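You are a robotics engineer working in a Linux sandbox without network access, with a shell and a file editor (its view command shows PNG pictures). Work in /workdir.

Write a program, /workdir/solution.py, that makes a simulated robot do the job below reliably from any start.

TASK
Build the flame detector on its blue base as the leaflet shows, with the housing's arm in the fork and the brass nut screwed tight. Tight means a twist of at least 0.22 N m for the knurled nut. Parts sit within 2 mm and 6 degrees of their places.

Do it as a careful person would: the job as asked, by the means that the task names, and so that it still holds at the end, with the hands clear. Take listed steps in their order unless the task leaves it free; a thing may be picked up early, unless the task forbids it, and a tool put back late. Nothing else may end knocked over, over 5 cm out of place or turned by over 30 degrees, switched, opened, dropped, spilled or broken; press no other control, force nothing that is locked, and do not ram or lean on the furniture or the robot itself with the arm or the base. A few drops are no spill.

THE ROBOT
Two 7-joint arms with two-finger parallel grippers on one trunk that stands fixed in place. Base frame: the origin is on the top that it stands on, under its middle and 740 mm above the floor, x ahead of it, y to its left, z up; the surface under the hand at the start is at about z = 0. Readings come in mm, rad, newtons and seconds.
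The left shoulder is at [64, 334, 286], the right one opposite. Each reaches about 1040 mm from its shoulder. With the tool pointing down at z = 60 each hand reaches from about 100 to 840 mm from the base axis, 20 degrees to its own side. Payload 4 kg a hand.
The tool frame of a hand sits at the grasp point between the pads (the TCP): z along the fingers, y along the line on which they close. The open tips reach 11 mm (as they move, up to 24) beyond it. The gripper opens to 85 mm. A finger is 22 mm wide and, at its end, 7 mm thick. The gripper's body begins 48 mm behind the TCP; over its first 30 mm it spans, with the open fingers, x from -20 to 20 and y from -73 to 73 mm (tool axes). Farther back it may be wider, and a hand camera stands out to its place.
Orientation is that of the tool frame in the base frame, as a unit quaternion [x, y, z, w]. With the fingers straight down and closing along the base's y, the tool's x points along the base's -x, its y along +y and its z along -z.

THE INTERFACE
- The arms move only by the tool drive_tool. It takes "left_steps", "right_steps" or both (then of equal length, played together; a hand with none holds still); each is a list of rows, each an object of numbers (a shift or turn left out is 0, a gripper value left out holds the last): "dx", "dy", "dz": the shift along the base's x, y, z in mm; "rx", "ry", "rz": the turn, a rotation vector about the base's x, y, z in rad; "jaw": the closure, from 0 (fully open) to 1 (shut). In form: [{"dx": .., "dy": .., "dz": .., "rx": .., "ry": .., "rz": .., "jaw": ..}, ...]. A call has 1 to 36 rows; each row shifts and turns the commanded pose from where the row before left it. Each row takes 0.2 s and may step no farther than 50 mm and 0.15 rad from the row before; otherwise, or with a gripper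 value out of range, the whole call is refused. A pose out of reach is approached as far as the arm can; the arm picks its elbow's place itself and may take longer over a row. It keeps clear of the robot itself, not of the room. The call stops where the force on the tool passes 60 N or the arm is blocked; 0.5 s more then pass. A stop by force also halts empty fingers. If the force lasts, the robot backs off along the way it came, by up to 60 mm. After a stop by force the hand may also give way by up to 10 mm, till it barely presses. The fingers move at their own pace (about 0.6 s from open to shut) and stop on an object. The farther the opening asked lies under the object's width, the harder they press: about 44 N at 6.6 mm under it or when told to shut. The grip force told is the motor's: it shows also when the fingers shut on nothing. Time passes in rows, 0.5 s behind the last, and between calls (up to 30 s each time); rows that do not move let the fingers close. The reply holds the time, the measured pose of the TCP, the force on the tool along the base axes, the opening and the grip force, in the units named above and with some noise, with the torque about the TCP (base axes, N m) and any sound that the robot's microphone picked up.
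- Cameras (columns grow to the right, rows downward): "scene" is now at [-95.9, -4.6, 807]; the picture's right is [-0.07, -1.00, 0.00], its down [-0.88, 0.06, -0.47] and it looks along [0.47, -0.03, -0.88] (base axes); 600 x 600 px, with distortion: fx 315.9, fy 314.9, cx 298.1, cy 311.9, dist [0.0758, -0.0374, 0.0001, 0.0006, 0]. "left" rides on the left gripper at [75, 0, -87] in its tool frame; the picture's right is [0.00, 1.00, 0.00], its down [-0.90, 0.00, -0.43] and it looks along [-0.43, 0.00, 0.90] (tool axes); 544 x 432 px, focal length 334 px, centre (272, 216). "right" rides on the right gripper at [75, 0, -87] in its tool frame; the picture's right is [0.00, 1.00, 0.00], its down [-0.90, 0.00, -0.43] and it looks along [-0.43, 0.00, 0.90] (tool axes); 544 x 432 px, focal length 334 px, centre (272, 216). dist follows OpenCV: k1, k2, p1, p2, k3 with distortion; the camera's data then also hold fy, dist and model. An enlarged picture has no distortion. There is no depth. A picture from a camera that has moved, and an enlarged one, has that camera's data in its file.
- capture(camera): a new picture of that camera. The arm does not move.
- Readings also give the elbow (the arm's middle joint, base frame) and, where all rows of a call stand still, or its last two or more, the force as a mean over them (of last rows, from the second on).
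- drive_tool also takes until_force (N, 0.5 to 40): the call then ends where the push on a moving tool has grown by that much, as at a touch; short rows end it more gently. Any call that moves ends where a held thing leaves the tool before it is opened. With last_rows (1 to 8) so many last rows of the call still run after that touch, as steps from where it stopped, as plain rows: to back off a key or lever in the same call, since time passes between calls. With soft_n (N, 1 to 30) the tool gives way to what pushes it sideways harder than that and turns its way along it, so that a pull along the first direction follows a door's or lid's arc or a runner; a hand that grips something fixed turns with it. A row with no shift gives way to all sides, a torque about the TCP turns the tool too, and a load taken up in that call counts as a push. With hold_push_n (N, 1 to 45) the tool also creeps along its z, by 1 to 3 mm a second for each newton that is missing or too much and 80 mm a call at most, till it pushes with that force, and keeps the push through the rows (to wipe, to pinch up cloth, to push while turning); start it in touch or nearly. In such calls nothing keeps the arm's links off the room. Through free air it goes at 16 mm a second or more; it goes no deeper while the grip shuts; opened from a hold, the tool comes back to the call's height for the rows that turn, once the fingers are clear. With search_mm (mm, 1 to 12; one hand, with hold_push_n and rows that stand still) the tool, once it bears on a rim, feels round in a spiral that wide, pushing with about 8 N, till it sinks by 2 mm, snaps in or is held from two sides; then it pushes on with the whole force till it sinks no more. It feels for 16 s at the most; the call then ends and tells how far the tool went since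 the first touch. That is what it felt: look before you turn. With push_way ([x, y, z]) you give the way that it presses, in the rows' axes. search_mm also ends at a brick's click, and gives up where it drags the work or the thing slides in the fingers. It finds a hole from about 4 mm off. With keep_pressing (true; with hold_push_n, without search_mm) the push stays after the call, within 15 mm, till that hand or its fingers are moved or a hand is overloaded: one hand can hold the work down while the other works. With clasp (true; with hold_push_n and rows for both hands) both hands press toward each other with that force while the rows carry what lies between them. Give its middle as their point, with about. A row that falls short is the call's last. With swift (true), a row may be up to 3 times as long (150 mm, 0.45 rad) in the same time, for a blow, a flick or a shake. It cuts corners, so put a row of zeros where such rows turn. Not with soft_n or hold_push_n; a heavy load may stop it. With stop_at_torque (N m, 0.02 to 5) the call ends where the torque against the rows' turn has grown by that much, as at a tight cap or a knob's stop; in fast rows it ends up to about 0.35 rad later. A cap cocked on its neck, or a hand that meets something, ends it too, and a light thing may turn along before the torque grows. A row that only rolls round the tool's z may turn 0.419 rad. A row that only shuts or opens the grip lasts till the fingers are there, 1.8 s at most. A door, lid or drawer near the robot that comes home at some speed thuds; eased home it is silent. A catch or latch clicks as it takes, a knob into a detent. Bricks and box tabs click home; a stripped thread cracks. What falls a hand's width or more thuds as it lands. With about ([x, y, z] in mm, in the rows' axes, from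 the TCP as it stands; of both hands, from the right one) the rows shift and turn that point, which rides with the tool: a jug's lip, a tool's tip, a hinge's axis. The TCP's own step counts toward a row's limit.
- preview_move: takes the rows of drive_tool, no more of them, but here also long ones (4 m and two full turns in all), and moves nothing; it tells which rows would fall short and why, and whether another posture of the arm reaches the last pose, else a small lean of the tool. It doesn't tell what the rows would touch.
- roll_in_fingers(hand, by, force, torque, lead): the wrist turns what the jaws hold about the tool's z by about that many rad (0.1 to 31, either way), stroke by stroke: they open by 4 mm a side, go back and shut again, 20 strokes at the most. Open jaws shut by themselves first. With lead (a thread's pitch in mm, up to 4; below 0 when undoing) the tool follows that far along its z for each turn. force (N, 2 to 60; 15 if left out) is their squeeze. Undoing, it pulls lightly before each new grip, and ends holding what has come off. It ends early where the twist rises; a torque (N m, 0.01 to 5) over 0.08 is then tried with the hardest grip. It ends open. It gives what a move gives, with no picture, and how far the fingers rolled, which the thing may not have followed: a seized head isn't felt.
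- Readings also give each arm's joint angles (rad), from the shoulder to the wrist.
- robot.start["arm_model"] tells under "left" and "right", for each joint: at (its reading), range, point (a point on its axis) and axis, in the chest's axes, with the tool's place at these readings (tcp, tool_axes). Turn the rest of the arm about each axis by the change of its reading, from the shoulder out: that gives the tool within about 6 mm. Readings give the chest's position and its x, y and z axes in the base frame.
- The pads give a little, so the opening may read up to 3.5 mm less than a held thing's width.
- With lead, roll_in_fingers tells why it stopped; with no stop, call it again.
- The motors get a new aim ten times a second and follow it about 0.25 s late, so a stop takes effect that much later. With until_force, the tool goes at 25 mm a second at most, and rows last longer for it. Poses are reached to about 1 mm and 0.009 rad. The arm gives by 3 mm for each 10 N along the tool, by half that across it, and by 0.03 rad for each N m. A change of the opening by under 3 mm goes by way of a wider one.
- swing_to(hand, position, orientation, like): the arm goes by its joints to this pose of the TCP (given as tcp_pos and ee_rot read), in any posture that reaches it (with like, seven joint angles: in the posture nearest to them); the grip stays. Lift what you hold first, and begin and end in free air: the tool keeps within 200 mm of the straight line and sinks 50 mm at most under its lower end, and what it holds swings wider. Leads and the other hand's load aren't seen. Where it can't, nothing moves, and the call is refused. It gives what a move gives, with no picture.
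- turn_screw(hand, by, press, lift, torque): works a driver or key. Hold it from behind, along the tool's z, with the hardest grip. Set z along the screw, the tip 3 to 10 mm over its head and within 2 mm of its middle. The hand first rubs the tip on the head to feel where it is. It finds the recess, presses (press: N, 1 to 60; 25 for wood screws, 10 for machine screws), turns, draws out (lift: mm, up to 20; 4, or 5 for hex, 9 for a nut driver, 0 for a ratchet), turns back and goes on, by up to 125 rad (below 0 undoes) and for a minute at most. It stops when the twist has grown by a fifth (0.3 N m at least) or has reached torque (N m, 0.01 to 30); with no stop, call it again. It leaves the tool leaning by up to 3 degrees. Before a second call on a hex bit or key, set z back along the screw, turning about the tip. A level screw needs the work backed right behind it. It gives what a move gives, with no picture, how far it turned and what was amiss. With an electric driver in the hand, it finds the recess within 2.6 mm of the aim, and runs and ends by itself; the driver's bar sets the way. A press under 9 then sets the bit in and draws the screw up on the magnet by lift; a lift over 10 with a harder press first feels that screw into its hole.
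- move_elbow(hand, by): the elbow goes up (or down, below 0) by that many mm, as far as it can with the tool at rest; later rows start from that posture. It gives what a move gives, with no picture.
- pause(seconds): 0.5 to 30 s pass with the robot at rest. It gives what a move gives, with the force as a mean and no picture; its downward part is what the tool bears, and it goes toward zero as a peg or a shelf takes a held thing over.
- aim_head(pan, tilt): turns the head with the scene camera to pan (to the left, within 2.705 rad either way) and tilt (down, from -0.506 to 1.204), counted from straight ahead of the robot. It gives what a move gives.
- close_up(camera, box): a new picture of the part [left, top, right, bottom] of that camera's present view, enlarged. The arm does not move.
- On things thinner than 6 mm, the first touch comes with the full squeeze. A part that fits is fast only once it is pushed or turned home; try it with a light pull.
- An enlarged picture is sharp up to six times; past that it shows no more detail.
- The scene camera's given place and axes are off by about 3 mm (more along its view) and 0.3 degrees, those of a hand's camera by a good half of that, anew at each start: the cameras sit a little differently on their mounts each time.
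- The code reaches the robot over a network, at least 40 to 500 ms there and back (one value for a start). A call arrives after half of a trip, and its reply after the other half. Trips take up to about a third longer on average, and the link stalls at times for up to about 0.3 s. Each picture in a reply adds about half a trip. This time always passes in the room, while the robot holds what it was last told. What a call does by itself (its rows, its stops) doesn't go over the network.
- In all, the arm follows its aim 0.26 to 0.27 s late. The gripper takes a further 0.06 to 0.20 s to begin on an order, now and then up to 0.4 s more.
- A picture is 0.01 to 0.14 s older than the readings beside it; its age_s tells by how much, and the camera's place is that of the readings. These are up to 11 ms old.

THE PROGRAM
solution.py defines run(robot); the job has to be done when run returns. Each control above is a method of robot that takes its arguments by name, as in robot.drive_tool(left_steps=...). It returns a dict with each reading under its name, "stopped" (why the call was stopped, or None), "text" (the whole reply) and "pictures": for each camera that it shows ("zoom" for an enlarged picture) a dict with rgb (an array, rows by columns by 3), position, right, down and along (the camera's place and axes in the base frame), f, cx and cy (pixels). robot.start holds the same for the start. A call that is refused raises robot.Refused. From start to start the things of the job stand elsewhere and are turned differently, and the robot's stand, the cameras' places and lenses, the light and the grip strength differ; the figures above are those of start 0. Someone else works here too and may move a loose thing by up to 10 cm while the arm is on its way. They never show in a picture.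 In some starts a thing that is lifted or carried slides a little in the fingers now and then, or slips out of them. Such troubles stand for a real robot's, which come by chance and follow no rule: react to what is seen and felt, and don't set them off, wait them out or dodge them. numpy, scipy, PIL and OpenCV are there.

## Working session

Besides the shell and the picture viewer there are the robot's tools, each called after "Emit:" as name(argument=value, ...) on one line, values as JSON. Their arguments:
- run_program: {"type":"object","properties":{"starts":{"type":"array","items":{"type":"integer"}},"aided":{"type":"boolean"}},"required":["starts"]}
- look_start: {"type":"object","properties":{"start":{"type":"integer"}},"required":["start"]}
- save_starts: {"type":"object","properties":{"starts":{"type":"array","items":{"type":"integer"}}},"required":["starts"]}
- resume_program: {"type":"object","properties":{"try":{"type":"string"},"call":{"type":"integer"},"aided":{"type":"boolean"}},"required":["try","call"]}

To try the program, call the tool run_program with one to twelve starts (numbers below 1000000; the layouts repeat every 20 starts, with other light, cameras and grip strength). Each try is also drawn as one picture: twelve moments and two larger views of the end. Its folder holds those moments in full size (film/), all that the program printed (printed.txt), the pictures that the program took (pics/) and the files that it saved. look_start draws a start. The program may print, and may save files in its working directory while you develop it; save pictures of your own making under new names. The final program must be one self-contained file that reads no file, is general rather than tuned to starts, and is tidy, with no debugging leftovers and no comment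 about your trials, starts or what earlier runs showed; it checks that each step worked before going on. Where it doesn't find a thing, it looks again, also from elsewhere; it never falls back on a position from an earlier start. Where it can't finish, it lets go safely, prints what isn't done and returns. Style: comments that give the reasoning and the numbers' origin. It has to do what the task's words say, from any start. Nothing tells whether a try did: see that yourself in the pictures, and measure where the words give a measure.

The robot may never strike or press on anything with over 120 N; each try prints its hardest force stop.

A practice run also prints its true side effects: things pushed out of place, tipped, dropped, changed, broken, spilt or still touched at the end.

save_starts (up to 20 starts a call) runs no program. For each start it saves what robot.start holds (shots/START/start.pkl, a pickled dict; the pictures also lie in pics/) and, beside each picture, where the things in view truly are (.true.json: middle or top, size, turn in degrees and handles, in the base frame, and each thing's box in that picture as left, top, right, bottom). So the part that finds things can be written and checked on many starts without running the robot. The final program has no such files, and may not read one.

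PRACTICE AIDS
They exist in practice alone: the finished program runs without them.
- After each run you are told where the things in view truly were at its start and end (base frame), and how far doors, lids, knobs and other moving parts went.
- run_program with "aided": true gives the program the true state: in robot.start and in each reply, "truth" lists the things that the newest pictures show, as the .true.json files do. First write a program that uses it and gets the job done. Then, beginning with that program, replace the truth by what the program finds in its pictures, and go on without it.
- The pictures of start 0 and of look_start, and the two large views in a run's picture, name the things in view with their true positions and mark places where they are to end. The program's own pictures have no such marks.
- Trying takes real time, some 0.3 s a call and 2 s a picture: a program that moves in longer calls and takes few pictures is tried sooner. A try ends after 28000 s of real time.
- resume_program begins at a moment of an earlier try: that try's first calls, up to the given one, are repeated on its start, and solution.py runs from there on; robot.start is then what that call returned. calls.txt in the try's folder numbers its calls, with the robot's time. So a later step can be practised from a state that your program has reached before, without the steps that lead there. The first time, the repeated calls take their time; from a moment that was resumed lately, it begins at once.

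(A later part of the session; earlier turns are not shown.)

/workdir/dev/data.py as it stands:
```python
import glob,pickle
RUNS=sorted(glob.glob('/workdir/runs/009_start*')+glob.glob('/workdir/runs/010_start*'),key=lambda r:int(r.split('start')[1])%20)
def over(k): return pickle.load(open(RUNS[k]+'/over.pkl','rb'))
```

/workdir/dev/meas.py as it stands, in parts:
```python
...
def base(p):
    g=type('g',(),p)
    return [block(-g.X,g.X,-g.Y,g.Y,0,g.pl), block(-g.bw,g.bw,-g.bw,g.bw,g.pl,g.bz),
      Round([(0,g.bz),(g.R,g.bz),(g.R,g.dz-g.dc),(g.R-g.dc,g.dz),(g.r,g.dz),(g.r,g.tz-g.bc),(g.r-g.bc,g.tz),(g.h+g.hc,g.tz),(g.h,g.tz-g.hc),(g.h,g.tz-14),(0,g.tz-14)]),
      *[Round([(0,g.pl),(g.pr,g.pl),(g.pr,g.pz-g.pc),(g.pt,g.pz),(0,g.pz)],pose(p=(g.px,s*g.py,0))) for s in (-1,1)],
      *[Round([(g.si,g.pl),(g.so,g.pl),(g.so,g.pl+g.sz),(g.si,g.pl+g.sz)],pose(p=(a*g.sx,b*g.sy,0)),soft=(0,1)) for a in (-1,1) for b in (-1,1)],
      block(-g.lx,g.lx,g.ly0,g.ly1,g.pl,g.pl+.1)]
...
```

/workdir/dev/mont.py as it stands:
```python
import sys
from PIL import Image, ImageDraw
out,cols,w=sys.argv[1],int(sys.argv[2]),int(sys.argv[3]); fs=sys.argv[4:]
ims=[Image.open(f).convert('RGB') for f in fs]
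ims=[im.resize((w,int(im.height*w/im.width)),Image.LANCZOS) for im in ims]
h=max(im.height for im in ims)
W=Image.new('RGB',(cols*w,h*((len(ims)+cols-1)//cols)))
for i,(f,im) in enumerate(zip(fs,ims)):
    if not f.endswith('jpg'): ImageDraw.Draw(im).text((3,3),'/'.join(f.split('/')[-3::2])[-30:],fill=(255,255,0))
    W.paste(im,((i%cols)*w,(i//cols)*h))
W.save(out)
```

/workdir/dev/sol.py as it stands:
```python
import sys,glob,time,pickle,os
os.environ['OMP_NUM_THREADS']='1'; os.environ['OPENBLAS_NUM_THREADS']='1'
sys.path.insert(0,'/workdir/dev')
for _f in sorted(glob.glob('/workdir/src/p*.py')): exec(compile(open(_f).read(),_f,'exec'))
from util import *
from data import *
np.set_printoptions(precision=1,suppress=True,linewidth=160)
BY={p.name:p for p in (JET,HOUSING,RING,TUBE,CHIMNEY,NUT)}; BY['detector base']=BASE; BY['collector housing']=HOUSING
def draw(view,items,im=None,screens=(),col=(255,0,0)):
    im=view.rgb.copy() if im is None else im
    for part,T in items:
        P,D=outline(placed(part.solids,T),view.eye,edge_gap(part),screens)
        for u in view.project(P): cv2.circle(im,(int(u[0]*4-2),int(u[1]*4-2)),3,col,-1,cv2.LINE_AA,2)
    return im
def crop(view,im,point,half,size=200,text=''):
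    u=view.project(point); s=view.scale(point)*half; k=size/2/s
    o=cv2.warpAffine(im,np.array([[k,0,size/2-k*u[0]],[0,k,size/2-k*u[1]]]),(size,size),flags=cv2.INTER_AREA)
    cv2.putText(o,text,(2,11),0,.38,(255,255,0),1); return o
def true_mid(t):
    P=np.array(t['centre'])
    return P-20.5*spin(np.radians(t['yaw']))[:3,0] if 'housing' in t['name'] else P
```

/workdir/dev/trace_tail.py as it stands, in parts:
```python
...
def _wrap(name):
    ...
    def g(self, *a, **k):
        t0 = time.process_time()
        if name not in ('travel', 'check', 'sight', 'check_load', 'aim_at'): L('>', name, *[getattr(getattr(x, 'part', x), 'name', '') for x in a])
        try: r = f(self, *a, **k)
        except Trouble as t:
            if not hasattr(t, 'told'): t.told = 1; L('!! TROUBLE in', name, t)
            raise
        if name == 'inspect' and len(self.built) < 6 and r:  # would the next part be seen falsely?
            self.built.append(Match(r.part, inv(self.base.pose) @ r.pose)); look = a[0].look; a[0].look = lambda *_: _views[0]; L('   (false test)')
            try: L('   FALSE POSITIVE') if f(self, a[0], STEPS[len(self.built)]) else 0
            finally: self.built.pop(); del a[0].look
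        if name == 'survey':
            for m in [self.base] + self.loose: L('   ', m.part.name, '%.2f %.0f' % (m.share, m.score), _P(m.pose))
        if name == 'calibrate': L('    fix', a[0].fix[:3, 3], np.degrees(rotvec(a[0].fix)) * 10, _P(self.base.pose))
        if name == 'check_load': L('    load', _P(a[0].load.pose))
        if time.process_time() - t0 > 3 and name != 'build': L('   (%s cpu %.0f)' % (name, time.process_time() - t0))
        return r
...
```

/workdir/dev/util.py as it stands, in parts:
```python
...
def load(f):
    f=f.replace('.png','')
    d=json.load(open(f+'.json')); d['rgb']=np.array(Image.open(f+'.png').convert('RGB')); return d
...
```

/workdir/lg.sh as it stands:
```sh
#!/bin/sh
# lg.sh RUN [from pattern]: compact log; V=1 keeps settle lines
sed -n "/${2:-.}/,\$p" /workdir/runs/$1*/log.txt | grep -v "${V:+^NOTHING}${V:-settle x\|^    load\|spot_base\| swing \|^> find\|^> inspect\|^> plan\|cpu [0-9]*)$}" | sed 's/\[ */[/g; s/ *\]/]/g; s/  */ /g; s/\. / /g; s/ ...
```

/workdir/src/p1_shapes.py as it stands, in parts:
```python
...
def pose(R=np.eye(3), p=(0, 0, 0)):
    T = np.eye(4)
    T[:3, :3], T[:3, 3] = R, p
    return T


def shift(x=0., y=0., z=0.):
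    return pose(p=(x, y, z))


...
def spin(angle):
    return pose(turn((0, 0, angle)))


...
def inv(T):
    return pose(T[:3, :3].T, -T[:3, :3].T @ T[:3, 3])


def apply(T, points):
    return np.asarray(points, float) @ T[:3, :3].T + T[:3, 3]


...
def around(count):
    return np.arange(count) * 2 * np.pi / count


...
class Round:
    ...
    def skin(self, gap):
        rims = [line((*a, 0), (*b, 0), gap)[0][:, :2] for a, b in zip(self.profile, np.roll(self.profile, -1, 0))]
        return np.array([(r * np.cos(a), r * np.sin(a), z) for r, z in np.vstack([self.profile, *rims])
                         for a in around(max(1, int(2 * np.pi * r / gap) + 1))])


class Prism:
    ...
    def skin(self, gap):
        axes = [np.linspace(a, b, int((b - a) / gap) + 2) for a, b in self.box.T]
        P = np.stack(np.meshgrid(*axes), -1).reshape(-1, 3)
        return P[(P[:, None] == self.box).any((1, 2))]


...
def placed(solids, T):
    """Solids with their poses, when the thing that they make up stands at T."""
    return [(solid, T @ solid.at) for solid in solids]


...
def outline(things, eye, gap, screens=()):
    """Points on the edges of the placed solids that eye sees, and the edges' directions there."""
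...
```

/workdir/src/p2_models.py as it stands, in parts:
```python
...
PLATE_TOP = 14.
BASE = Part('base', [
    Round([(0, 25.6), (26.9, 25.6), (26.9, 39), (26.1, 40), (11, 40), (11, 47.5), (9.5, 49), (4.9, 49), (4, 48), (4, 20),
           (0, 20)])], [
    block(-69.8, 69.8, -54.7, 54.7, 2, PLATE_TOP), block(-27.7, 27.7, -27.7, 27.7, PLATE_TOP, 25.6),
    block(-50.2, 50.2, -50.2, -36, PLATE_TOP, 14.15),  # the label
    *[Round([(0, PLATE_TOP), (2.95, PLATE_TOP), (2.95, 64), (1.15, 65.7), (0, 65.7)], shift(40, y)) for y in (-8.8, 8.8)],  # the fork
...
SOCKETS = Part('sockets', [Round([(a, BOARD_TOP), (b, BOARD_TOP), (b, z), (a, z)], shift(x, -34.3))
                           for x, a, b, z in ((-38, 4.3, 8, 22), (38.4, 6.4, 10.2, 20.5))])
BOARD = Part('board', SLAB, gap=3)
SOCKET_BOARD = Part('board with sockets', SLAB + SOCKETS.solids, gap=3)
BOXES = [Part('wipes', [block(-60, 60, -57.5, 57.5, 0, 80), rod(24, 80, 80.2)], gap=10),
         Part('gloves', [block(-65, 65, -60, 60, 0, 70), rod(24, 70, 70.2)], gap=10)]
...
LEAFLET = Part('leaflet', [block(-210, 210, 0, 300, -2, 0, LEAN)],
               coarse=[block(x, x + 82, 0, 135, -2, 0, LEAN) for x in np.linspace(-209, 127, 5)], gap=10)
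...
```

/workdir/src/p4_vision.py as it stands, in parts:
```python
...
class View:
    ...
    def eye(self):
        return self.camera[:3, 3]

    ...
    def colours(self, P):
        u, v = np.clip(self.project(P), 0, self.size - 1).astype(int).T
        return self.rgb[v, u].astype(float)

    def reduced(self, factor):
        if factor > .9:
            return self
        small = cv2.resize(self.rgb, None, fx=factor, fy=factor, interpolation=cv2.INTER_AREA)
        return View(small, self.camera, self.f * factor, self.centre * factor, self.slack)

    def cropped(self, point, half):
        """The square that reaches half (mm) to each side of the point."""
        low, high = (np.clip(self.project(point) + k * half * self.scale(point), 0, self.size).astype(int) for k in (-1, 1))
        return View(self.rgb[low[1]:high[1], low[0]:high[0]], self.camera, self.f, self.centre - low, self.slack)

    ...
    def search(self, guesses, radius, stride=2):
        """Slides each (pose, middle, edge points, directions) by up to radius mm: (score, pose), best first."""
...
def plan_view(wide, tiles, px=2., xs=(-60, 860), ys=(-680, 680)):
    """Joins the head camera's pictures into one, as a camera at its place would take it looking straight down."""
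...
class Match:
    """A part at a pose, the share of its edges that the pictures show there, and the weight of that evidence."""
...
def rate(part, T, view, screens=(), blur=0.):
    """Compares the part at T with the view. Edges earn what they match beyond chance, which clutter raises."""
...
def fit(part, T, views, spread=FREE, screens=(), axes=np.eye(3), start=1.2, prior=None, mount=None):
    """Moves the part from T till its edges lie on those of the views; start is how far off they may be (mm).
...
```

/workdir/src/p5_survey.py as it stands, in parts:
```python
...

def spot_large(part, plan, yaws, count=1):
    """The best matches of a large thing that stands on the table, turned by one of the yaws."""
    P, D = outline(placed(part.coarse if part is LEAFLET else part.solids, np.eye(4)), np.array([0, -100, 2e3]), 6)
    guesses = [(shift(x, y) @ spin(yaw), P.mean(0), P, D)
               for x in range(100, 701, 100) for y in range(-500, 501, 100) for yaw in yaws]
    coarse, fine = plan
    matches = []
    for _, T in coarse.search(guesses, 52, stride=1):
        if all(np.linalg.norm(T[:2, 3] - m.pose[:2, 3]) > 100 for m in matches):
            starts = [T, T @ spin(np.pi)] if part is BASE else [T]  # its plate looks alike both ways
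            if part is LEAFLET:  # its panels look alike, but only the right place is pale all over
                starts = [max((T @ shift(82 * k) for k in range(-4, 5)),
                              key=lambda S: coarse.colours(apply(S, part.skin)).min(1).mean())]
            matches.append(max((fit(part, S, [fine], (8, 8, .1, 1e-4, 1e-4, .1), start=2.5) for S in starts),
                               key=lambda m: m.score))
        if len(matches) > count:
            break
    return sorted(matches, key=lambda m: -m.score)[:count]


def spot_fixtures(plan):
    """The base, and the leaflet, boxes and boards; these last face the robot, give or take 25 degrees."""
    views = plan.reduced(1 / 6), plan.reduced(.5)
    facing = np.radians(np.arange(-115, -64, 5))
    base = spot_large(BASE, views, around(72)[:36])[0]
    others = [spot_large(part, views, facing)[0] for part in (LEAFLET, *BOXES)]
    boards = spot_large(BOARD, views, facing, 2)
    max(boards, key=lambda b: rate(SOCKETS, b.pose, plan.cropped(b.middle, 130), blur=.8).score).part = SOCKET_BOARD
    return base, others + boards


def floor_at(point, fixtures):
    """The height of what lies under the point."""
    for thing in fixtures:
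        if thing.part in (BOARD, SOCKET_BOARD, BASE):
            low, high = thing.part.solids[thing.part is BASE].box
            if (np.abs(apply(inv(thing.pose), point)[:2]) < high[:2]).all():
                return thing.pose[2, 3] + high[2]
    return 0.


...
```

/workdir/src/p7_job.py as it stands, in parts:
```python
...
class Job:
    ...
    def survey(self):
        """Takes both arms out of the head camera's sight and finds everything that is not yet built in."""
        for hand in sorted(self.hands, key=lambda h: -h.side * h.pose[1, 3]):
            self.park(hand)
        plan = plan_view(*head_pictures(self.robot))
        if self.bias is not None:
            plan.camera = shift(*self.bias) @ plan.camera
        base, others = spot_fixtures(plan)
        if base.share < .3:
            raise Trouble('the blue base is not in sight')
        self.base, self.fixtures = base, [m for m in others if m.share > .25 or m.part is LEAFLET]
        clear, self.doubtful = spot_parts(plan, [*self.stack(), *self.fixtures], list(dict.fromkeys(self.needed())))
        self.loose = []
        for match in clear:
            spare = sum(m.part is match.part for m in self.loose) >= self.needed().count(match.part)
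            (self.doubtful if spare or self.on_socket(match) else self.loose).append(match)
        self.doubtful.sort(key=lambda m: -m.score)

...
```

Emit:
run_program(starts=[12,1,4])

```text
start 12: the program ran to its end; ended at 531 s after 325 calls; force stops 0; side effects: none; picture: runs/017_start12/film.png
truly, at the start (base frame, mm): detector base middle [366.0, 46.0, 33.0], turned 2.0 degrees; flame jet middle [325.0, -279.0, 18.0], turned 67.0 degrees; collector housing middle [278.0, 204.0, 33.0], turned -90.0 degrees; insulator ring middle [306.0, -112.0, 4.0], turned 16.0 degrees; collector tube middle [246.0, -203.0, 26.0], turned 37.0 degrees; insulator ring middle [270.0, -280.0, 9.0], turned -16.0 degrees; castle chimney middle [385.0, 177.0, 23.0], turned -151.0 degrees; knurled nut middle [404.0, 349.0, 8.0], turned 132.0 degrees; flame detector leaflet middle [569.0, 1.0, 133.0], turned -92.0 degrees; green wipes box middle [580.0, 385.0, 40.0], turned -82.0 degrees; detector small parts board middle [310.0, -200.0, 11.0], turned -90.0 degrees; detector metal parts board middle [310.0, 200.0, 4.0], turned -90.0 degrees; purple glove carton middle [580.0, -385.0, 35.0], turned -96.0 degrees; centrifuge stop key middle [452.0, 804.0, 166.0], slid to -0.0 (shut 0.0, open 2.0)
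truly, at the end (base frame, mm): detector base middle [366.0, 46.0, 33.0], turned 2.0 degrees; collector housing middle [386.0, 47.0, 65.0], turned 1.0 degrees; collector tube middle [366.0, 47.0, 86.0], turned 25.0 degrees; castle chimney middle [366.0, 47.0, 104.0], turned -174.0 degrees; knurled nut middle [366.0, 47.0, 89.0], turned 101.0 degrees; centrifuge stop key middle [452.0, 804.0, 166.0], slid to -0.0 (shut 0.0, open 2.0); green wipes box middle [580.0, 385.0, 40.0], turned -82.0 degrees; purple glove carton middle [580.0, -385.0, 35.0], turned -96.0 degrees
truly, parts that move: centrifuge stop key slides from 0 (shut) to 2 (open) mm: -0 at the start, -0 to -0 on the way, -0 at the end
The detector is built and its nut is tight.

start 1: the program ran to its end; ended at 695 s after 401 calls; force stops 0; side effects: none; picture: runs/017_start1/film.png
truly, at the start (base frame, mm): detector base middle [199.0, 57.0, 33.0], turned 80.0 degrees; flame jet middle [89.0, 164.0, 18.0], turned -159.0 degrees; collector housing middle [178.0, 255.0, 33.0], turned -90.0 degrees; insulator ring middle [258.0, -152.0, 12.0], turned -134.0 degrees; collector tube middle [93.0, -199.0, 9.0], turned -56.0 degrees; insulator ring middle [298.0, -12.0, 4.0], turned -80.0 degrees; castle chimney middle [321.0, 361.0, 15.0], turned 60.0 degrees; knurled nut middle [317.0, 250.0, 8.0], turned 3.0 degrees; flame detector leaflet middle [475.0, 60.0, 133.0], turned -92.0 degrees; green wipes box middle [480.0, 435.0, 40.0], turned -82.0 degrees; detector metal parts board middle [210.0, 250.0, 4.0], turned -90.0 degrees; detector small parts board middle [210.0, -150.0, 11.0], turned -90.0 degrees
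truly, at the end (base frame, mm): detector base middle [127.0, 46.0, 33.0], turned 78.0 degrees; collector housing middle [131.0, 66.0, 65.0], turned 78.0 degrees; collector tube middle [127.0, 47.0, 86.0], turned -162.0 degrees; castle chimney middle [127.0, 46.0, 104.0], turned 75.0 degrees; knurled nut middle [126.0, 46.0, 89.0], turned -29.0 degrees; detector small parts board middle [210.0, -150.0, 11.0], turned -90.0 degrees; detector metal parts board middle [210.0, 250.0, 4.0], turned -90.0 degrees; flame detector leaflet middle [475.0, 60.0, 133.0], turned -92.0 degrees; purple glove carton middle [480.0, -335.0, 35.0], turned -96.0 degrees
The detector is built and its nut is tight.

start 4: the program ran to its end; ended at 481 s after 564 calls; force stops 0; side effects: none; picture: runs/017_start4/film.png
truly, at the start (base frame, mm): detector base middle [282.0, -96.0, 33.0], turned -106.0 degrees; flame jet middle [372.0, 30.0, 26.0], turned -22.0 degrees; collector housing middle [278.0, 105.0, 33.0], turned -90.0 degrees; insulator ring middle [330.0, -281.0, 12.0], turned -41.0 degrees; collector tube middle [412.0, -128.0, 18.0], turned -172.0 degrees; insulator ring middle [258.0, -369.0, 9.0], turned -177.0 degrees; castle chimney middle [410.0, -23.0, 15.0], turned 161.0 degrees; knurled nut middle [462.0, 147.0, 8.0], turned -150.0 degrees; flame detector leaflet middle [555.0, -124.0, 133.0], turned -92.0 degrees; detector small parts board middle [309.0, -291.0, 11.0], turned -92.0 degrees; detector metal parts board middle [310.0, 100.0, 4.0], turned -90.0 degrees; green wipes box middle [580.0, 285.0, 40.0], turned -82.0 degrees; purple glove carton middle [580.0, -485.0, 35.0], turned -96.0 degrees
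truly, at the end (base frame, mm): detector base middle [282.0, -96.0, 33.0], turned -106.0 degrees; flame jet middle [282.0, -96.0, 53.0], turned -48.0 degrees; collector housing middle [276.0, -115.0, 65.0], turned -107.0 degrees; insulator ring middle [283.0, -95.0, 86.0], turned -43.0 degrees; collector tube middle [282.0, -95.0, 86.0], turned -162.0 degrees; castle chimney middle [410.0, -23.0, 15.0], turned 161.0 degrees; knurled nut middle [462.0, 147.0, 8.0], turned -150.0 degrees; centrifuge stop key middle [451.0, 704.0, 166.0], slid to -0.0 (shut 0.0, open 2.0); centrifuge start key middle [451.0, 744.0, 166.0], slid to -0.0 (shut 0.0, open 2.0); detector small parts board middle [309.0, -291.0, 11.0], turned -92.0 degrees; purple glove carton middle [580.0, -485.0, 35.0], turned -96.0 degrees; centrifuge lid middle [598.0, 800.0, 328.0], turned to -0.0 degrees (shut 0.0, open 98.0)
truly, parts that move: centrifuge stop key slides from 0 (shut) to 2 (open) mm: -0 at the start, -0 to -0 on the way, -0 at the end; centrifuge start key slides from 0 (shut) to 2 (open) mm: -0 at the start, -0 to -0 on the way, -0 at the end; centrifuge lid turns from 0 (shut) to 98 (open) degrees: -0 at the start, -0 to -0 on the way, -0 at the end
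Not done: insulator ring, castle chimney, knurled nut. The last trouble: the blue base is not in sight.
```

```bash
cd /workdir; cat > ev.sh <<'E'
#!/bin/sh
# ev.sh RUNDIR-prefix: events only (troubles, steps, big forces, stops)
for d in /workdir/runs/$1*; do echo "== $d"; python3 - $d <<'P'
import sys,re
out=[]
for l in open(sys.argv[1]+'/log.txt'):
    l=re.sub(r' +',' ',l.strip()).replace('[ ','[')
    f=re.search(r'F \[([^\]]*)\]',l); F=max(abs(float(x)) for x in f.group(1).split()) if f else 0
    if l.startswith('> build'): out.append('\n'+l.split()[-1]+':')
    elif l.startswith('!!'): out.append('!!'+l[14:]+';')
    elif l.startswith(('> set_down','> shove','> find_strayed','> survey','> screw')): out.append(l.split()[1])
    elif l.startswith('grip'): 
        m=re.search(r"'(\w)\w+', '\[.*?\] t([\d.]+).*\] t([\d.]+)",l); out.append('%s%d/%d'%(m.group(1),float(m.group(2)),float(m.group(3))) if m else 'none')
    elif 'FALSE POS' in l or l.startswith(('TEXT','File','calls')) or 'Error' in l: out.append(l[:130])
    elif F>9: out.append('F%d@%s'%(F,l.split()[0]))
    elif l.startswith('#') and 'stopped' in l: out.append('stop@'+l.split()[0])
    elif 'fingers rolled:' in l: out.append('r'+l.split()[2][:4])
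    elif re.match(r'v\d+ (inspect|held|aim_at|check)',l):
        sh=float(re.search(r'sh ([\d.]+)',l).group(1)); mv=max(abs(float(x)) for x in re.search(r'moved \[([^\]]*)',l).group(1).split())
        if 'false test' not in prev and (sh<.58 or mv>3): out.append('%s:%s%.2f/%.1f'%(l.split()[0],l.split()[1][:4],sh,mv))
    prev=l if not l.startswith('>') else prev if 'prev' in dir() else ''
print(' '.join(out))
P
done
E
chmod +x ev.sh; ./ev.sh 017 | cut -c1-600
```

```text
== /workdir/runs/017_start1
survey 
jet: r0/0 v10:aim_0.06/3.0 !!aim_at the base is not where it was; set_down stop@#47 survey 
jet: find_strayed v11:insp0.22/1.6 none none shove !!shove the flame jet can be neither gripped nor pushed where it is; survey 
jet: find_strayed v13:insp0.26/1.7 r0/0 stop@#113 
housing: r0/0 
ring: r10/10 
tube: l45/57 !!travel the left hand has no clear way; survey 
tube: l57/45 
ring: l0/0 
chimney: l10/10 !!check_load the castle chimney is not in the fingers; stop@#260 survey 
chimney: l10/10 
nut: l10/10 stop@#313 !!pick the fingers touched something on their way to the knurled nut; survey 
nut: l0/0 screw r17.6 r1.76 r0.03 !!travel the left hand has no clear way; calls 401 cpu 153.800219523
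== /workdir/runs/017_start12
survey 
jet: r10/10 
housing: r0/0 
ring: r10/10 
tube: l0/0 
ring: r10/43 stop@#167 !!travel the right arm was stopped on its way: stopped in row 14 (right hand): the held thing left the tool; the commanded pose is now the measured one; survey 
ring: find_strayed v45:insp0.41/0.5 l0/0 v48:chec0.04/0.3 !!check the insulator ring is no longer where it was seen; survey 
ring: r0/0 
chimney: l0/0 
nut: l0/0 stop@#304 screw r16.5 r2.49 r0.03 calls 325 cpu 97.525088269
== /workdir/runs/017_start4
survey 
jet: l0/0 
housing: l0/0 
ring: r0/36 
tube: r0/0 stop@#154 
ring: r10/10 v49:insp0.52/2.9 
ring: find_strayed v50:insp0.56/3.9 r0/3 v55:chec0.57/0.3 v56:chec0.74/6.9 !!check_load the insulator ring is not in the fingers; survey !!survey the blue base is not in sight; survey !!survey the blue base is not in sight; survey !!survey the blue base is not in sight; survey !!survey the blue base is not in sight; survey !!survey the blue base is not in sight; survey !!survey the blue base is not in sight; survey !!survey the blue base is not in sight; survey !!survey the blue base is not in sight; survey !!survey the blue base is not in sight; survey !!survey the blue base is not in sight; 
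```

```bash
cd /workdir && W=200 ./lg.sh 017_start1/ 'v10 ' 2>/dev/null | head -0; sed -i 's#/workdir/runs/$1\*/log.txt#$(ls -d /workdir/runs/$1* | head -1)/log.txt#' lg.sh; W=170 ./lg.sh 017_start1 'v10 ' | grep -v "^ [a-z ]* 0\.[0-9]* [0-9]* \[\|false test\|^> \(ins\|rec\|sur\)" | head -32; echo ...; W=170 ./lg.sh 017_start1 'build collector tube' | grep -B4 -A2 '!!' | grep -v "^> \(ins\|rec\|sur\)"
```

```text
 v10 aim_at base sh 0.06 [201 53.5 -0.] t0.0 h83 moved [2.7 -3 0.]
!! TROUBLE in aim_at the base is not where it was
> set_down right
 #47 t88 r n14 uf4 -> [338 -299.5 42.3] t0.1 h30 err [-1.3 0.3 4.2] F [-0.8 0.5 0.7] op 12.2 gf 26 stopped in row 14 (right hand): the force on the tool changed by as muc
 #48 t90 r n1 -> [338.2 -299.5 42.2] t0.1 h30 err [0.2 0 -0.1] F [-0.5 -0.9 0.3] op 21.8 gf 0 
> build flame jet
 v11 inspect jet sh 0.22 sc -7 [129.5 43.1 36.6] t3.3 h106 moved [1.1 0.7 1.6]
 recognise v12 flame jet sh 0.60 sc 9 [142.6 12.9 21.2] t88.3 h-8 tilt 92
 grip None cpu 2.4
 grip None cpu 2.4
> shove flame jet
!! TROUBLE in shove the flame jet can be neither gripped nor pushed where it is
> build flame jet
 v13 inspect jet sh 0.26 sc -2 [130.1 42.4 35.7] t3.2 h118 moved [1.7 -0.1 0.7]
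 recognise v14 flame jet sh 0.79 sc 51 [338.5 -299.4 -0.2] t0.1 h3 tilt 0
 grip ('right', '[0 0 39.7] t0.0 h-90', 'world', '[338.6 -299.5 39.7] t0.0 h-87') cpu 0.2
> pick right flame jet 
 v15 check jet sh 0.81 sc 44 [338.6 -299.4 0.4] t0.3 h1 moved [-0 0 0.4]
 #102 t197 r n7 uf5 -> [339.5 -299.5 38.4] t0.4 h-90 err [0.9 -0.1 -1.4] F [-0.2 0 0.9] op 20.6 gf 0 
 v16 check jet sh 0.67 sc 40 [338.7 -299.7 1.2] t0.2 h-1 moved [0.1 -0.3 1.1]
 #105 t199 r n1 -> [338.3 -299.2 39.8] t0.2 h-91 err [-0.3 0.2 0.] F [-0.1 -0.8 -0.1] op 11.9 gf 27 
 v17 held sh 0.75 [337.9 -298.8 31.2] t0.3 h-1 moved [-0.4 0.3 0.1]
 v18 held sh 0.67 [124.6 45 78.6] t0.8 h82 moved [-0.8 -0.1 0.3]
 v19 aim_at base sh 0.75 [126.5 45.2 -0.] t0.0 h78 moved [-0.2 0.4 -0.]
 #112 t209 r n6 uf6 -> [127.7 45.7 89.8] t0.5 h-15 err [-0.1 -0.2 -0.9] F [-0.5 -0.5 0.4] op 11.9 gf 28 
 #113 t212 r n13 uf8 -> [127.6 45.6 74.6] t0.4 h-15 err [-0.2 -0.3 1.9] F [-0.6 -0.6 0.6] op 11.9 gf 27 stopped in row 13 (right hand): the force on the tool changed by a
 #114 t214 r n1 -> [127.6 45.6 74.5] t0.4 h-15 err [0 0 -0.1] F [0 -0.2 0.2] op 22.0 gf 0 
 v20 inspect jet sh 0.75 sc 30 [126.4 45.2 36.3] t1.5 h77 moved [0.4 -0.3 1.4]
 v21 inspect housing sh 0.05 sc -61 [125.7 45.6 40.8] t3.1 h77 moved [-0.8 0.3 0.8]
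> build housing
 recognise v22 housing sh 0.68 sc 168 [177.8 274.5 8.5] t0.2 h-90 tilt 0
 grip ('right', '[0 0 54.8] t0.0 h76', 'world', '[177.7 274.5 62.8] t0.0 h-14') cpu 0.1
...
 fix [2 -1.8 -0.5] [-0 -0.8 -0.8] [127.7 46.8 0.] t0.0 h78
 recognise v42 collector tube sh 0.74 sc 91 [112 -197.9 13.7] t77.3 h-122 tilt 103
 grip ('left', '[18.5 6.5 39.7] t45.0 h19', 'world', '[69 -198 24.1] t57.7 h0') cpu 0.8
> pick left collector tube 
!! TROUBLE in travel the left hand has no clear way
--
 v60 check chimney sh 0.83 sc 177 [321.8 362 0.] t0.1 h61 moved [0 -0 -0.]
 #254 t440 l n8 uf5 -> [325.8 362.1 28.4] t9.9 h-24 err [1.5 1.3 -1.4] F [0 0.6 0.] op 31.0 gf 0 
 v61 check chimney sh 0.77 sc 164 [322 361.9 0.2] t0.2 h61 moved [0.2 -0 0.2]
 #258 t443 l n1 -> [323.8 360.3 29.9] t9.8 h-24 err [-0.5 -0.5 0.1] F [-0.5 0.3 -0.8] op 21.9 gf 29 
!! TROUBLE in check_load the castle chimney is not in the fingers
 #260 t446 l n4 -> [323.7 359.9 59.3] t9.9 h-24 err [-4.3 1.8 -28.] F [0.1 -0.2 0.4] op 12.8 gf 0 stopped in row 1 (left hand): the held thing left the tool; the commande
--
 grip ('left', '[1.3 -2.7 24.9] t10.0 h-63', 'world', '[319.4 248.9 25.2] t10.0 h-64') cpu 0.6
> pick left knurled nut 
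 v71 check nut sh 0.82 sc 167 [318.2 251 0.6] t0.2 h-1 moved [0.1 -0.6 0.4]
 #313 t518 l n6 uf5 -> [319.3 247.7 30.3] t10.1 h-65 err [-0.2 -0.7 5.1] F [0.1 0.8 1.2] op 51.5 gf 0 stopped in row 6 (left hand): the force on the tool changed by as mu
!! TROUBLE in pick the fingers touched something on their way to the knurled nut
--
 #368 t683 l roll_ n0 {'by': 31, 'torque': 0.32} -> [125.7 46.3 107.9] t0.6 h164 err [-0.9 0.1 -0.2] F [0.1 -0.6 -0.3] op 61.2 gf 0 the twist at the wrist rose to the tor
 fingers rolled: 0.035 strokes: 2 stopped: the twist at the wrist rose to the torque asked for
 v79 inspect nut sh 0.80 sc 109 [127.4 47.8 82.2] t0.3 h78 moved [-0.1 0.1 0.5]
> leave
!! TROUBLE in travel the left hand has no clear way
calls 401 cpu 153.800219523
```

```bash
cd /workdir && W=170 ./lg.sh 017_start4 'v46 ' | grep -v "^> \(ins\|rec\|sur\)" | head -28; cd runs/017_start4; ls pics | tail -2; python3 ../../dev/mont.py ../../m.png 4 380 v049.jpg v050.jpg v054.jpg v055.jpg v056.jpg $(ls pics/*scene.png | tail -1) ../017_start1/v012.jpg ../017_start1/v011.jpg
```

```text
 v46 held sh 0.88 [329.5 -281.8 39.8] t0.5 h-45 moved [-0.5 0.2 0.4]
 v47 held sh 0.76 [283.2 -96.9 116.6] t0.3 h-46 moved [0.2 -0.3 -0.1]
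 v48 aim_at tube sh 0.83 [283.9 -95.9 68.3] t0.0 h-106 moved [2.2 0.5 -0.]
 #190 t263 r n13 uf8 -> [286 -98.4 115.7] t9.5 h-43 err [-1.1 -0.1 1.8] F [1 -0.9 -0.3] op 22.8 gf 26 
 #192 t266 r n1 -> [286.9 -97.8 113.7] t9.8 h-44 err [-0.2 0.5 -0.2] F [0.1 -0.4 -0.4] op 33.0 gf 0 
 v49 inspect ring sh 0.52 sc 20 [281.9 -94.7 85.] t6.9 h-106 moved [1.2 0.1 2.9]
> build insulator ring
 v50 inspect ring sh 0.56 sc 21 [282.3 -95.7 86.] t4.3 h-106 moved [1.3 -0.5 3.9]
 recognise v51 insulator ring sh 0.54 sc 25 [279 -94 91.1] t48.2 h119 tilt 48
 recognise v52 insulator ring sh 0.55 sc 29 [279.4 -94.8 93.3] t50.0 h148 tilt 50
 recognise v53 insulator ring sh 0.58 sc 29 [285 -98.1 92.9] t3.4 h-45 tilt 3
 recognise v54 insulator ring sh 0.53 sc 21 [288.6 -102 109.5] t6.1 h-20 tilt 6
 grip ('right', '[0 0 27.4] t0.0 h-7', 'world', '[283.5 -97.5 120.2] t3.4 h-53') cpu 2.7
> pick right insulator ring 
 v55 check ring sh 0.57 sc 35 [285 -98.4 93.] t9.0 h-45 moved [0 -0.3 0.2]
 #205 t284 r n3 uf5 -> [280.7 -97.3 119.3] t9.1 h-53 err [-0 1.2 -0.8] F [0.2 -1.2 0.3] op 31.9 gf 0 
 v56 check ring sh 0.74 sc 60 [283.2 -95.7 86.1] t9.8 h-45 moved [-1.8 2.7 -6.9]
 #208 t286 r n1 -> [280.8 -98.4 120.2] t9.1 h-53 err [0.1 0.1 0.1] F [-1.1 -0.5 -1.3] op 13.9 gf 0 
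!! TROUBLE in check_load the insulator ring is not in the fingers
!! TROUBLE in survey the blue base is not in sight
!! TROUBLE in survey the blue base is not in sight
!! TROUBLE in survey the blue base is not in sight
!! TROUBLE in survey the blue base is not in sight
!! TROUBLE in survey the blue base is not in sight
!! TROUBLE in survey the blue base is not in sight
!! TROUBLE in survey the blue base is not in sight
!! TROUBLE in survey the blue base is not in sight
!! TROUBLE in survey the blue base is not in sight
596_zoom.json
596_zoom.png
```

View /workdir/m.png

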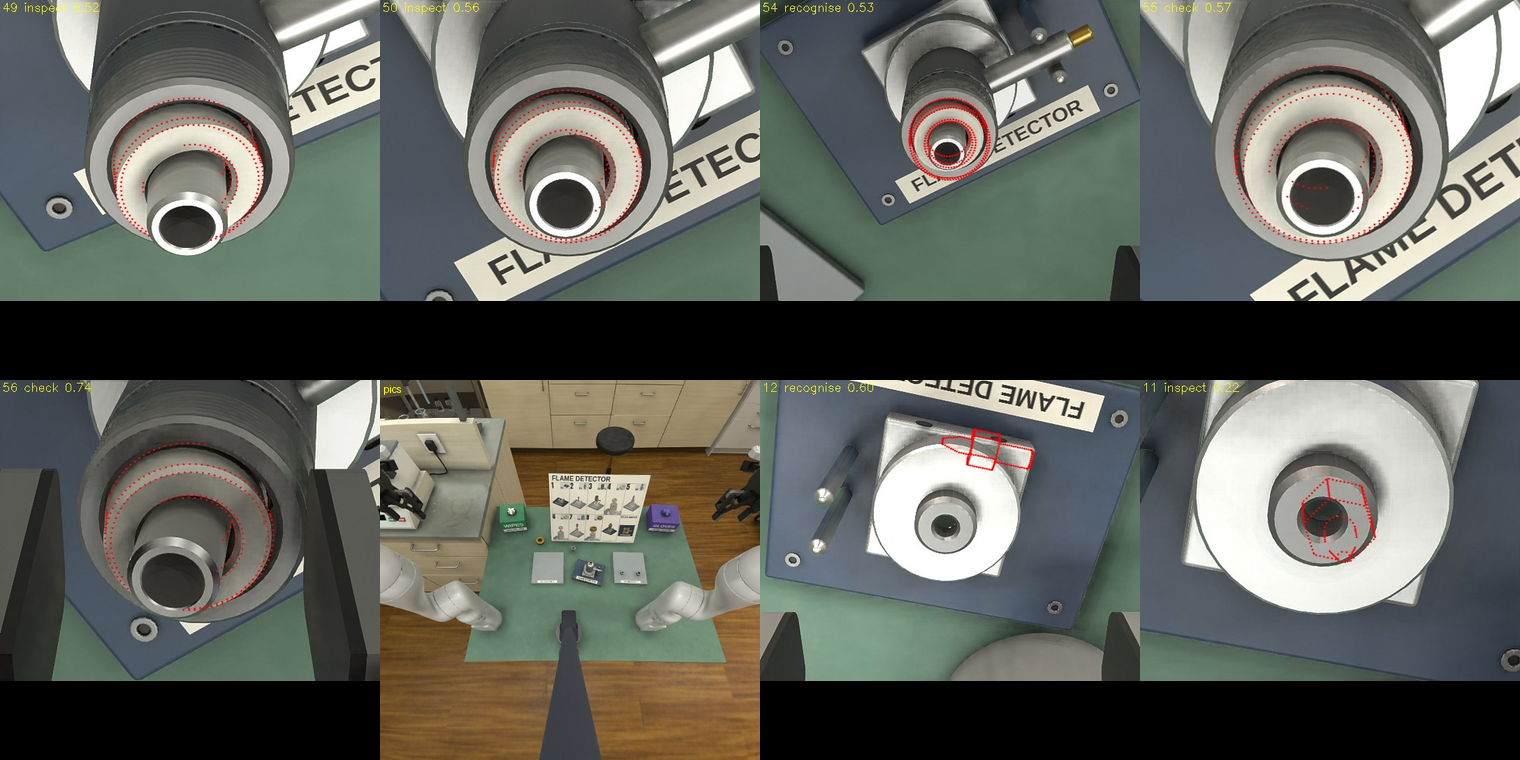

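```bash
cd /workdir; cat dev/util.py | head -20; python3 - <<'E'
p='src/p5_survey.py'; s=open(p).read()
a=s.index("def spot_large"); b=s.index("def spot_fixtures")
s=s[:a]+'''def spot_large(part, plan, yaws, tries):
    """Matches of a large thing that stands on the table, turned by one of the yaws; the best first."""
    P, D = outline(placed(part.coarse if part is LEAFLET else part.solids, np.eye(4)), np.array([0, -100, 2e3]), 6)
    guesses = [(shift(x, y) @ spin(yaw), P.mean(0), P, D)
               for x in range(100, 701, 100) for y in range(-500, 501, 100) for yaw in yaws]
    coarse, fine = plan
    matches, tried = [], []
    for _, T in coarse.search(guesses, 52, stride=1):
        if part is BASE:  # only its plate is blue and the mat green, whatever the light's cast
            red, green, blue = np.median(coarse.colours(apply(T, part.skin[part.skin[:, 2] == PLATE_TOP][::9])), 0)
            if blue < 1.03 * max(red, green):
                continue
        if all(np.linalg.norm(T[:2, 3] - S[:2, 3]) > 25 or abs((T[:3, 0] @ S[:3, 0])) < .97 for S in tried):
            tried.append(T)
            starts = [T, T @ spin(np.pi)] if part is BASE else [T]  # its plate looks alike both ways
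            if part is LEAFLET:  # its panels look alike, but only the right place is pale all over
                starts = [max((T @ shift(82 * k) for k in range(-4, 5)),
                              key=lambda S: coarse.colours(apply(S, part.skin)).min(1).mean())]
            matches += [fit(part, S, [fine], (8, 8, .1, 1e-4, 1e-4, .1), start=2.5) for S in starts]
        if len(tried) == tries:
            break
    return sorted(matches, key=lambda m: -m.score) or [Match(part, np.eye(4))]


'''+s[b:]
s=s.replace("""    base = spot_large(BASE, views, around(72)[:36])[0]
    others = [spot_large(part, views, facing)[0] for part in (LEAFLET, *BOXES)]
    boards = spot_large(BOARD, views, facing, 2)
""","""    base = spot_large(BASE, views, around(72)[:36], 8)[0]
    others = [spot_large(part, views, facing, 3)[0] for part in (LEAFLET, *BOXES)]
    first, *rest = spot_large(BOARD, views, facing, 10)
    boards = [first] + [m for m in rest if np.linalg.norm(m.middle - first.middle) > 140][:1]
""")
open(p,'w').write(s)
E
cat > dev/t_base.py <<'E'
from sol import *
import json
from PIL import Image
def pic(f):
    d=json.load(open(f[:-4]+'.json')); d['rgb']=np.array(Image.open(f).convert('RGB')); return d
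def surveys(run):
    fs=sorted(glob.glob(run+'/pics/*.png'))
    for i,f in enumerate(fs):
        if f.endswith('scene.png') and len(fs)>i+12 and all(g.endswith('zoom.png') for g in fs[i+1:i+13]) and pic(fs[i+12])['position'][2]>700: yield pic(f),[pic(g) for g in fs[i+1:i+13]]
def show(w,t,tag):
    plan=plan_view(w,t); t0=time.time(); base,o=spot_fixtures(plan)
    r,g,b=np.median(plan.colours(apply(base.pose,BASE.skin[BASE.skin[:,2]==PLATE_TOP][::9])),0)
    print(tag,'%.2f b/g %.2f'%(base.share,b/max(r,g)),*['%s%.2f(%d,%d)'%(m.part.name[:1]+m.part.name[-1],m.share,*m.pose[:2,3]) for m in [base]+o],flush=True)
if __name__=='__main__':
  for a in sys.argv[1:]:
    if a.isdigit(): d=over(int(a)); show(d['wide'],d['tiles'],a)
    else:
        for k,(w,t) in enumerate(surveys('/workdir/runs/'+a)):
            if k in(1,4): show(w,t,a)
E
cd dev; (python3 t_base.py 017_start4 017_start1 0 1 2 3 4 5 6 7 8 > ../o1.txt & python3 t_base.py 9 10 11 12 13 14 15 16 17 18 19 > ../o2.txt; wait); cat ../o1.txt ../o2.txt
```

```text
import json, numpy as np, cv2
from PIL import Image
def load(f):
    f=f.replace('.png','')
    d=json.load(open(f+'.json')); d['rgb']=np.array(Image.open(f+'.png').convert('RGB')); return d
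def tile(ims,cols,out):
    h=max(i.shape[0] for i in ims); w=max(i.shape[1] for i in ims)
    W=np.zeros((h*((len(ims)+cols-1)//cols),w*cols,3),np.uint8)
    for k,i in enumerate(ims): W[k//cols*h:k//cols*h+i.shape[0],k%cols*w:k%cols*w+i.shape[1]]=i
    Image.fromarray(W).save(out)
017_start4 0.59 b/g 1.13 be0.59(282,-96) lt0.45(458,-120) ws0.73(583,286) gs0.65(582,-486) bd0.73(311,100) bs0.60(310,-291)
017_start4 0.59 b/g 1.14 be0.59(282,-96) lt0.45(458,-120) ws0.72(583,286) gs0.64(582,-486) bd0.73(311,100) bs0.61(310,-291)
017_start1 0.58 b/g 1.14 be0.58(129,45) lt0.45(387,65) ws0.69(479,435) gs0.71(484,-331) bd0.32(466,223) bs0.33(454,15)
017_start1 0.51 b/g 1.12 be0.51(129,45) lt0.44(387,65) ws0.68(479,435) gs0.72(484,-331) bd0.31(467,223) bs0.40(214,-149)
0 0.64 b/g 1.20 be0.64(245,21) lt0.53(474,-67) ws0.64(586,390) gs0.72(583,-386) bd0.60(313,204) bs0.58(296,-177)
1 0.64 b/g 1.27 be0.64(204,56) lt0.39(394,60) ws0.77(491,436) gs0.82(485,-339) bs0.69(215,-151) bd0.59(217,251)
2 0.71 b/g 1.16 be0.71(271,19) lt0.69(432,95) ws0.65(532,428) gs0.83(534,-340) bs0.58(264,-154) bd0.37(289,-4)
3 0.63 b/g 1.16 be0.63(333,-71) lt0.58(479,-33) ws0.55(575,328) gs0.62(575,-437) bs0.42(305,-253) bd0.41(306,145)
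4 0.69 b/g 1.16 be0.69(285,-97) lt0.59(463,-123) ws0.66(582,282) gs0.68(583,-487) bs0.55(312,-292) bd0.54(313,98)
5 0.68 b/g 1.29 be0.68(360,4) lt0.59(475,-13) ws0.63(575,387) gs0.70(576,-381) bs0.52(293,-214) bd0.47(305,202)
6 0.71 b/g 1.20 be0.71(274,-33) lt0.43(433,-147) ws0.56(523,324) gs0.64(531,-447) bs0.59(258,-261) bd0.43(499,6)
7 0.65 b/g 1.19 be0.65(267,75) lt0.68(431,52) ws0.73(525,440) gs0.76(529,-328) bs0.46(246,-156) bd0.51(256,254)
8 0.67 b/g 1.22 be0.67(178,-30) lt0.50(370,14) ws0.67(478,380) gs0.77(480,-388) bs0.43(210,-203) bd0.41(209,195)
9 0.70 b/g 1.16 be0.70(213,-79) lt0.53(521,-93) ws0.55(622,330) gs0.59(628,-438) bs0.52(356,-254) bd0.42(355,145)
10 0.63 b/g 1.11 be0.63(197,33) lt0.54(399,-40) ws0.67(524,432) gs0.68(522,-337) bd0.54(254,248) bs0.50(225,-147)
11 0.62 b/g 1.25 be0.62(233,-14) lt0.42(378,16) ws0.70(480,384) gs0.68(482,-383) bd0.47(211,199) bs0.44(197,-201)
12 0.72 b/g 1.25 be0.72(367,49) lt0.54(472,7) ws0.70(583,390) gs0.73(582,-381) bd0.59(311,204) bs0.52(310,-196)
13 0.62 b/g 1.11 be0.62(331,34) lt0.64(478,-30) ws0.59(575,386) gs0.65(577,-380) bd0.44(306,201) bs0.41(292,-220)
14 0.69 b/g 1.25 be0.69(360,-70) lt0.46(471,-36) ws0.71(586,340) gs0.71(586,-430) bd0.65(315,154) bs0.53(315,-245)
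15 0.65 b/g 1.21 be0.65(303,-78) lt0.63(429,11) ws0.66(530,327) gs0.79(532,-443) bs0.60(254,-255) bd0.47(261,143)
16 0.64 b/g 1.21 be0.64(158,87) lt0.64(396,35) ws0.59(488,486) gs0.66(488,-290) bs0.67(189,-83) bd0.50(215,300)
17 0.63 b/g 1.21 be0.63(353,-37) lt0.58(449,-64) ws0.71(582,384) gs0.75(584,-385) bs0.61(294,-205) bd0.54(312,199)
18 0.60 b/g 1.20 be0.60(233,34) lt0.55(364,53) ws0.58(473,436) gs0.59(476,-329) bs0.39(209,-146) bd0.29(437,209)
19 0.70 b/g 1.11 be0.70(257,100) lt0.49(493,74) ws0.60(587,489) gs0.70(589,-286) bs0.63(315,-100) bd0.57(315,301)
```

```bash
cd /workdir && python3 - <<'E'
p='src/p5_survey.py'; s=open(p).read()
a=s.index("def spot_large"); b=s.index("def floor_at")
s=s[:a]+'''def spot_large(part, plan, yaws, tries, allowed=lambda T: True):
    """The best match of a large thing that stands on the table, turned by one of the yaws."""
    P, D = outline(placed(part.coarse if part is LEAFLET else part.solids, np.eye(4)), np.array([0, -100, 2e3]), 6)
    guesses = [(shift(x, y) @ spin(yaw), P.mean(0), P, D)
               for x in range(100, 701, 100) for y in range(-500, 501, 100) for yaw in yaws]
    coarse, fine = plan
    matches, tried = [Match(part, np.eye(4))], []
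    for _, T in coarse.search(guesses, 52, stride=1):
        if allowed(T) and all(np.linalg.norm(T[:2, 3] - S[:2, 3]) > 20 or abs(T[:3, 0] @ S[:3, 0]) < .98 for S in tried):
            tried.append(T)
            starts = [T, T @ spin(np.pi)] if part is BASE else [T]  # its plate looks alike both ways
            if part is LEAFLET:  # its panels look alike, but only the right place is pale all over
                starts = [max((T @ shift(82 * k) for k in range(-4, 5)),
                              key=lambda S: coarse.colours(apply(S, part.skin)).min(1).mean())]
            matches += [fit(part, S, [fine], (8, 8, .1, 1e-4, 1e-4, .1), start=2.5) for S in starts]
        if len(tried) == tries:
            break
    return max(matches, key=lambda m: m.score)


def spot_fixtures(plan):
    """The base, and the leaflet, boxes and boards; these last face the robot, give or take 25 degrees."""
    views = plan.reduced(1 / 6), plan.reduced(.5)
    facing = np.radians(np.arange(-115, -64, 5))
    plate = np.array([(x, y, 10) for x in np.linspace(-60, 60, 7) for y in np.linspace(-45, 45, 6)])

    def blue(T):  # the plate shows at least a tenth more blue than green or red, whatever the light's cast
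        red, green, blue = np.median(views[0].colours(apply(T, plate)), 0)
        return blue > 1.03 * max(red, green)

    def on_free_mat(T):
        red, green, blue = np.median(views[0].colours(apply(T, plate)), 0)
        return (green < .56 * (red + blue) and apply(inv(found[0].pose), T[:3, 3])[1] < -30 and
                all(np.linalg.norm(T[:2, 3] - m.pose[:2, 3]) > 110 for m in [base, *found[1:]]))

    base = spot_large(BASE, views, around(72)[:36], 8, blue)
    found = [spot_large(part, views, facing, 3) for part in (LEAFLET, *BOXES)]
    for _ in range(2):
        found.append(spot_large(BOARD, views, facing, 4, on_free_mat))
    max(found[-2:], key=lambda b: rate(SOCKETS, b.pose, plan.cropped(b.middle, 130), blur=.8).score).part = SOCKET_BOARD
    return base, [m for m in found if m.share > .22]


'''+s[b:]
open(p,'w').write(s)
p='src/p7_job.py'; s=open(p).read()
s=s.replace("base, [m for m in others if m.share > .25 or m.part is LEAFLET]","base, others")
open(p,'w').write(s)
E
cd dev; sed -i "s/for m in \[base\]+o\]/for m in o[-2:]]/" t_base.py; (python3 t_base.py 017_start4 017_start1 0 1 2 3 4 5 6 7 8 > ../o1.txt & python3 t_base.py 9 10 11 12 13 14 15 16 17 18 19 > ../o2.txt; wait); cat ../o1.txt ../o2.txt | cut -d' ' -f1,5-| paste - -
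```

```text
017_start4 bd0.73(311,100) bs0.60(310,-291)	017_start4 bd0.73(311,100) bs0.61(310,-291)
017_start1 bs0.39(214,-149) bd0.41(211,249)	017_start1 bs0.40(214,-149) bd0.39(211,249)
0 bd0.60(313,204) bs0.58(296,-177)	1 bs0.69(215,-151) bd0.59(217,251)
2 bs0.58(264,-154) bd0.39(263,244)	3 bs0.42(305,-253) bd0.41(306,145)
4 bs0.55(312,-292) bd0.54(313,98)	5 bs0.52(293,-214) bd0.47(305,202)
6 bs0.59(258,-261) bd0.48(255,140)	7 bs0.46(246,-156) bd0.51(256,254)
8 bs0.43(210,-203) bd0.41(209,195)	9 bs0.52(356,-254) bd0.42(355,145)
10 bd0.54(254,248) bs0.50(225,-147)	11 bd0.47(211,199) bs0.44(197,-201)
12 bd0.59(311,204) bs0.52(310,-196)	13 bd0.44(306,201) bs0.42(292,-220)
14 bd0.65(315,154) bs0.53(315,-245)	15 bs0.60(254,-255) bd0.47(261,143)
16 bs0.67(189,-83) bd0.50(215,300)	17 bs0.61(294,-205) bd0.54(312,199)
18 bs0.39(209,-146) bd0.40(205,250)	19 bs0.63(315,-100) bd0.57(315,301)
```

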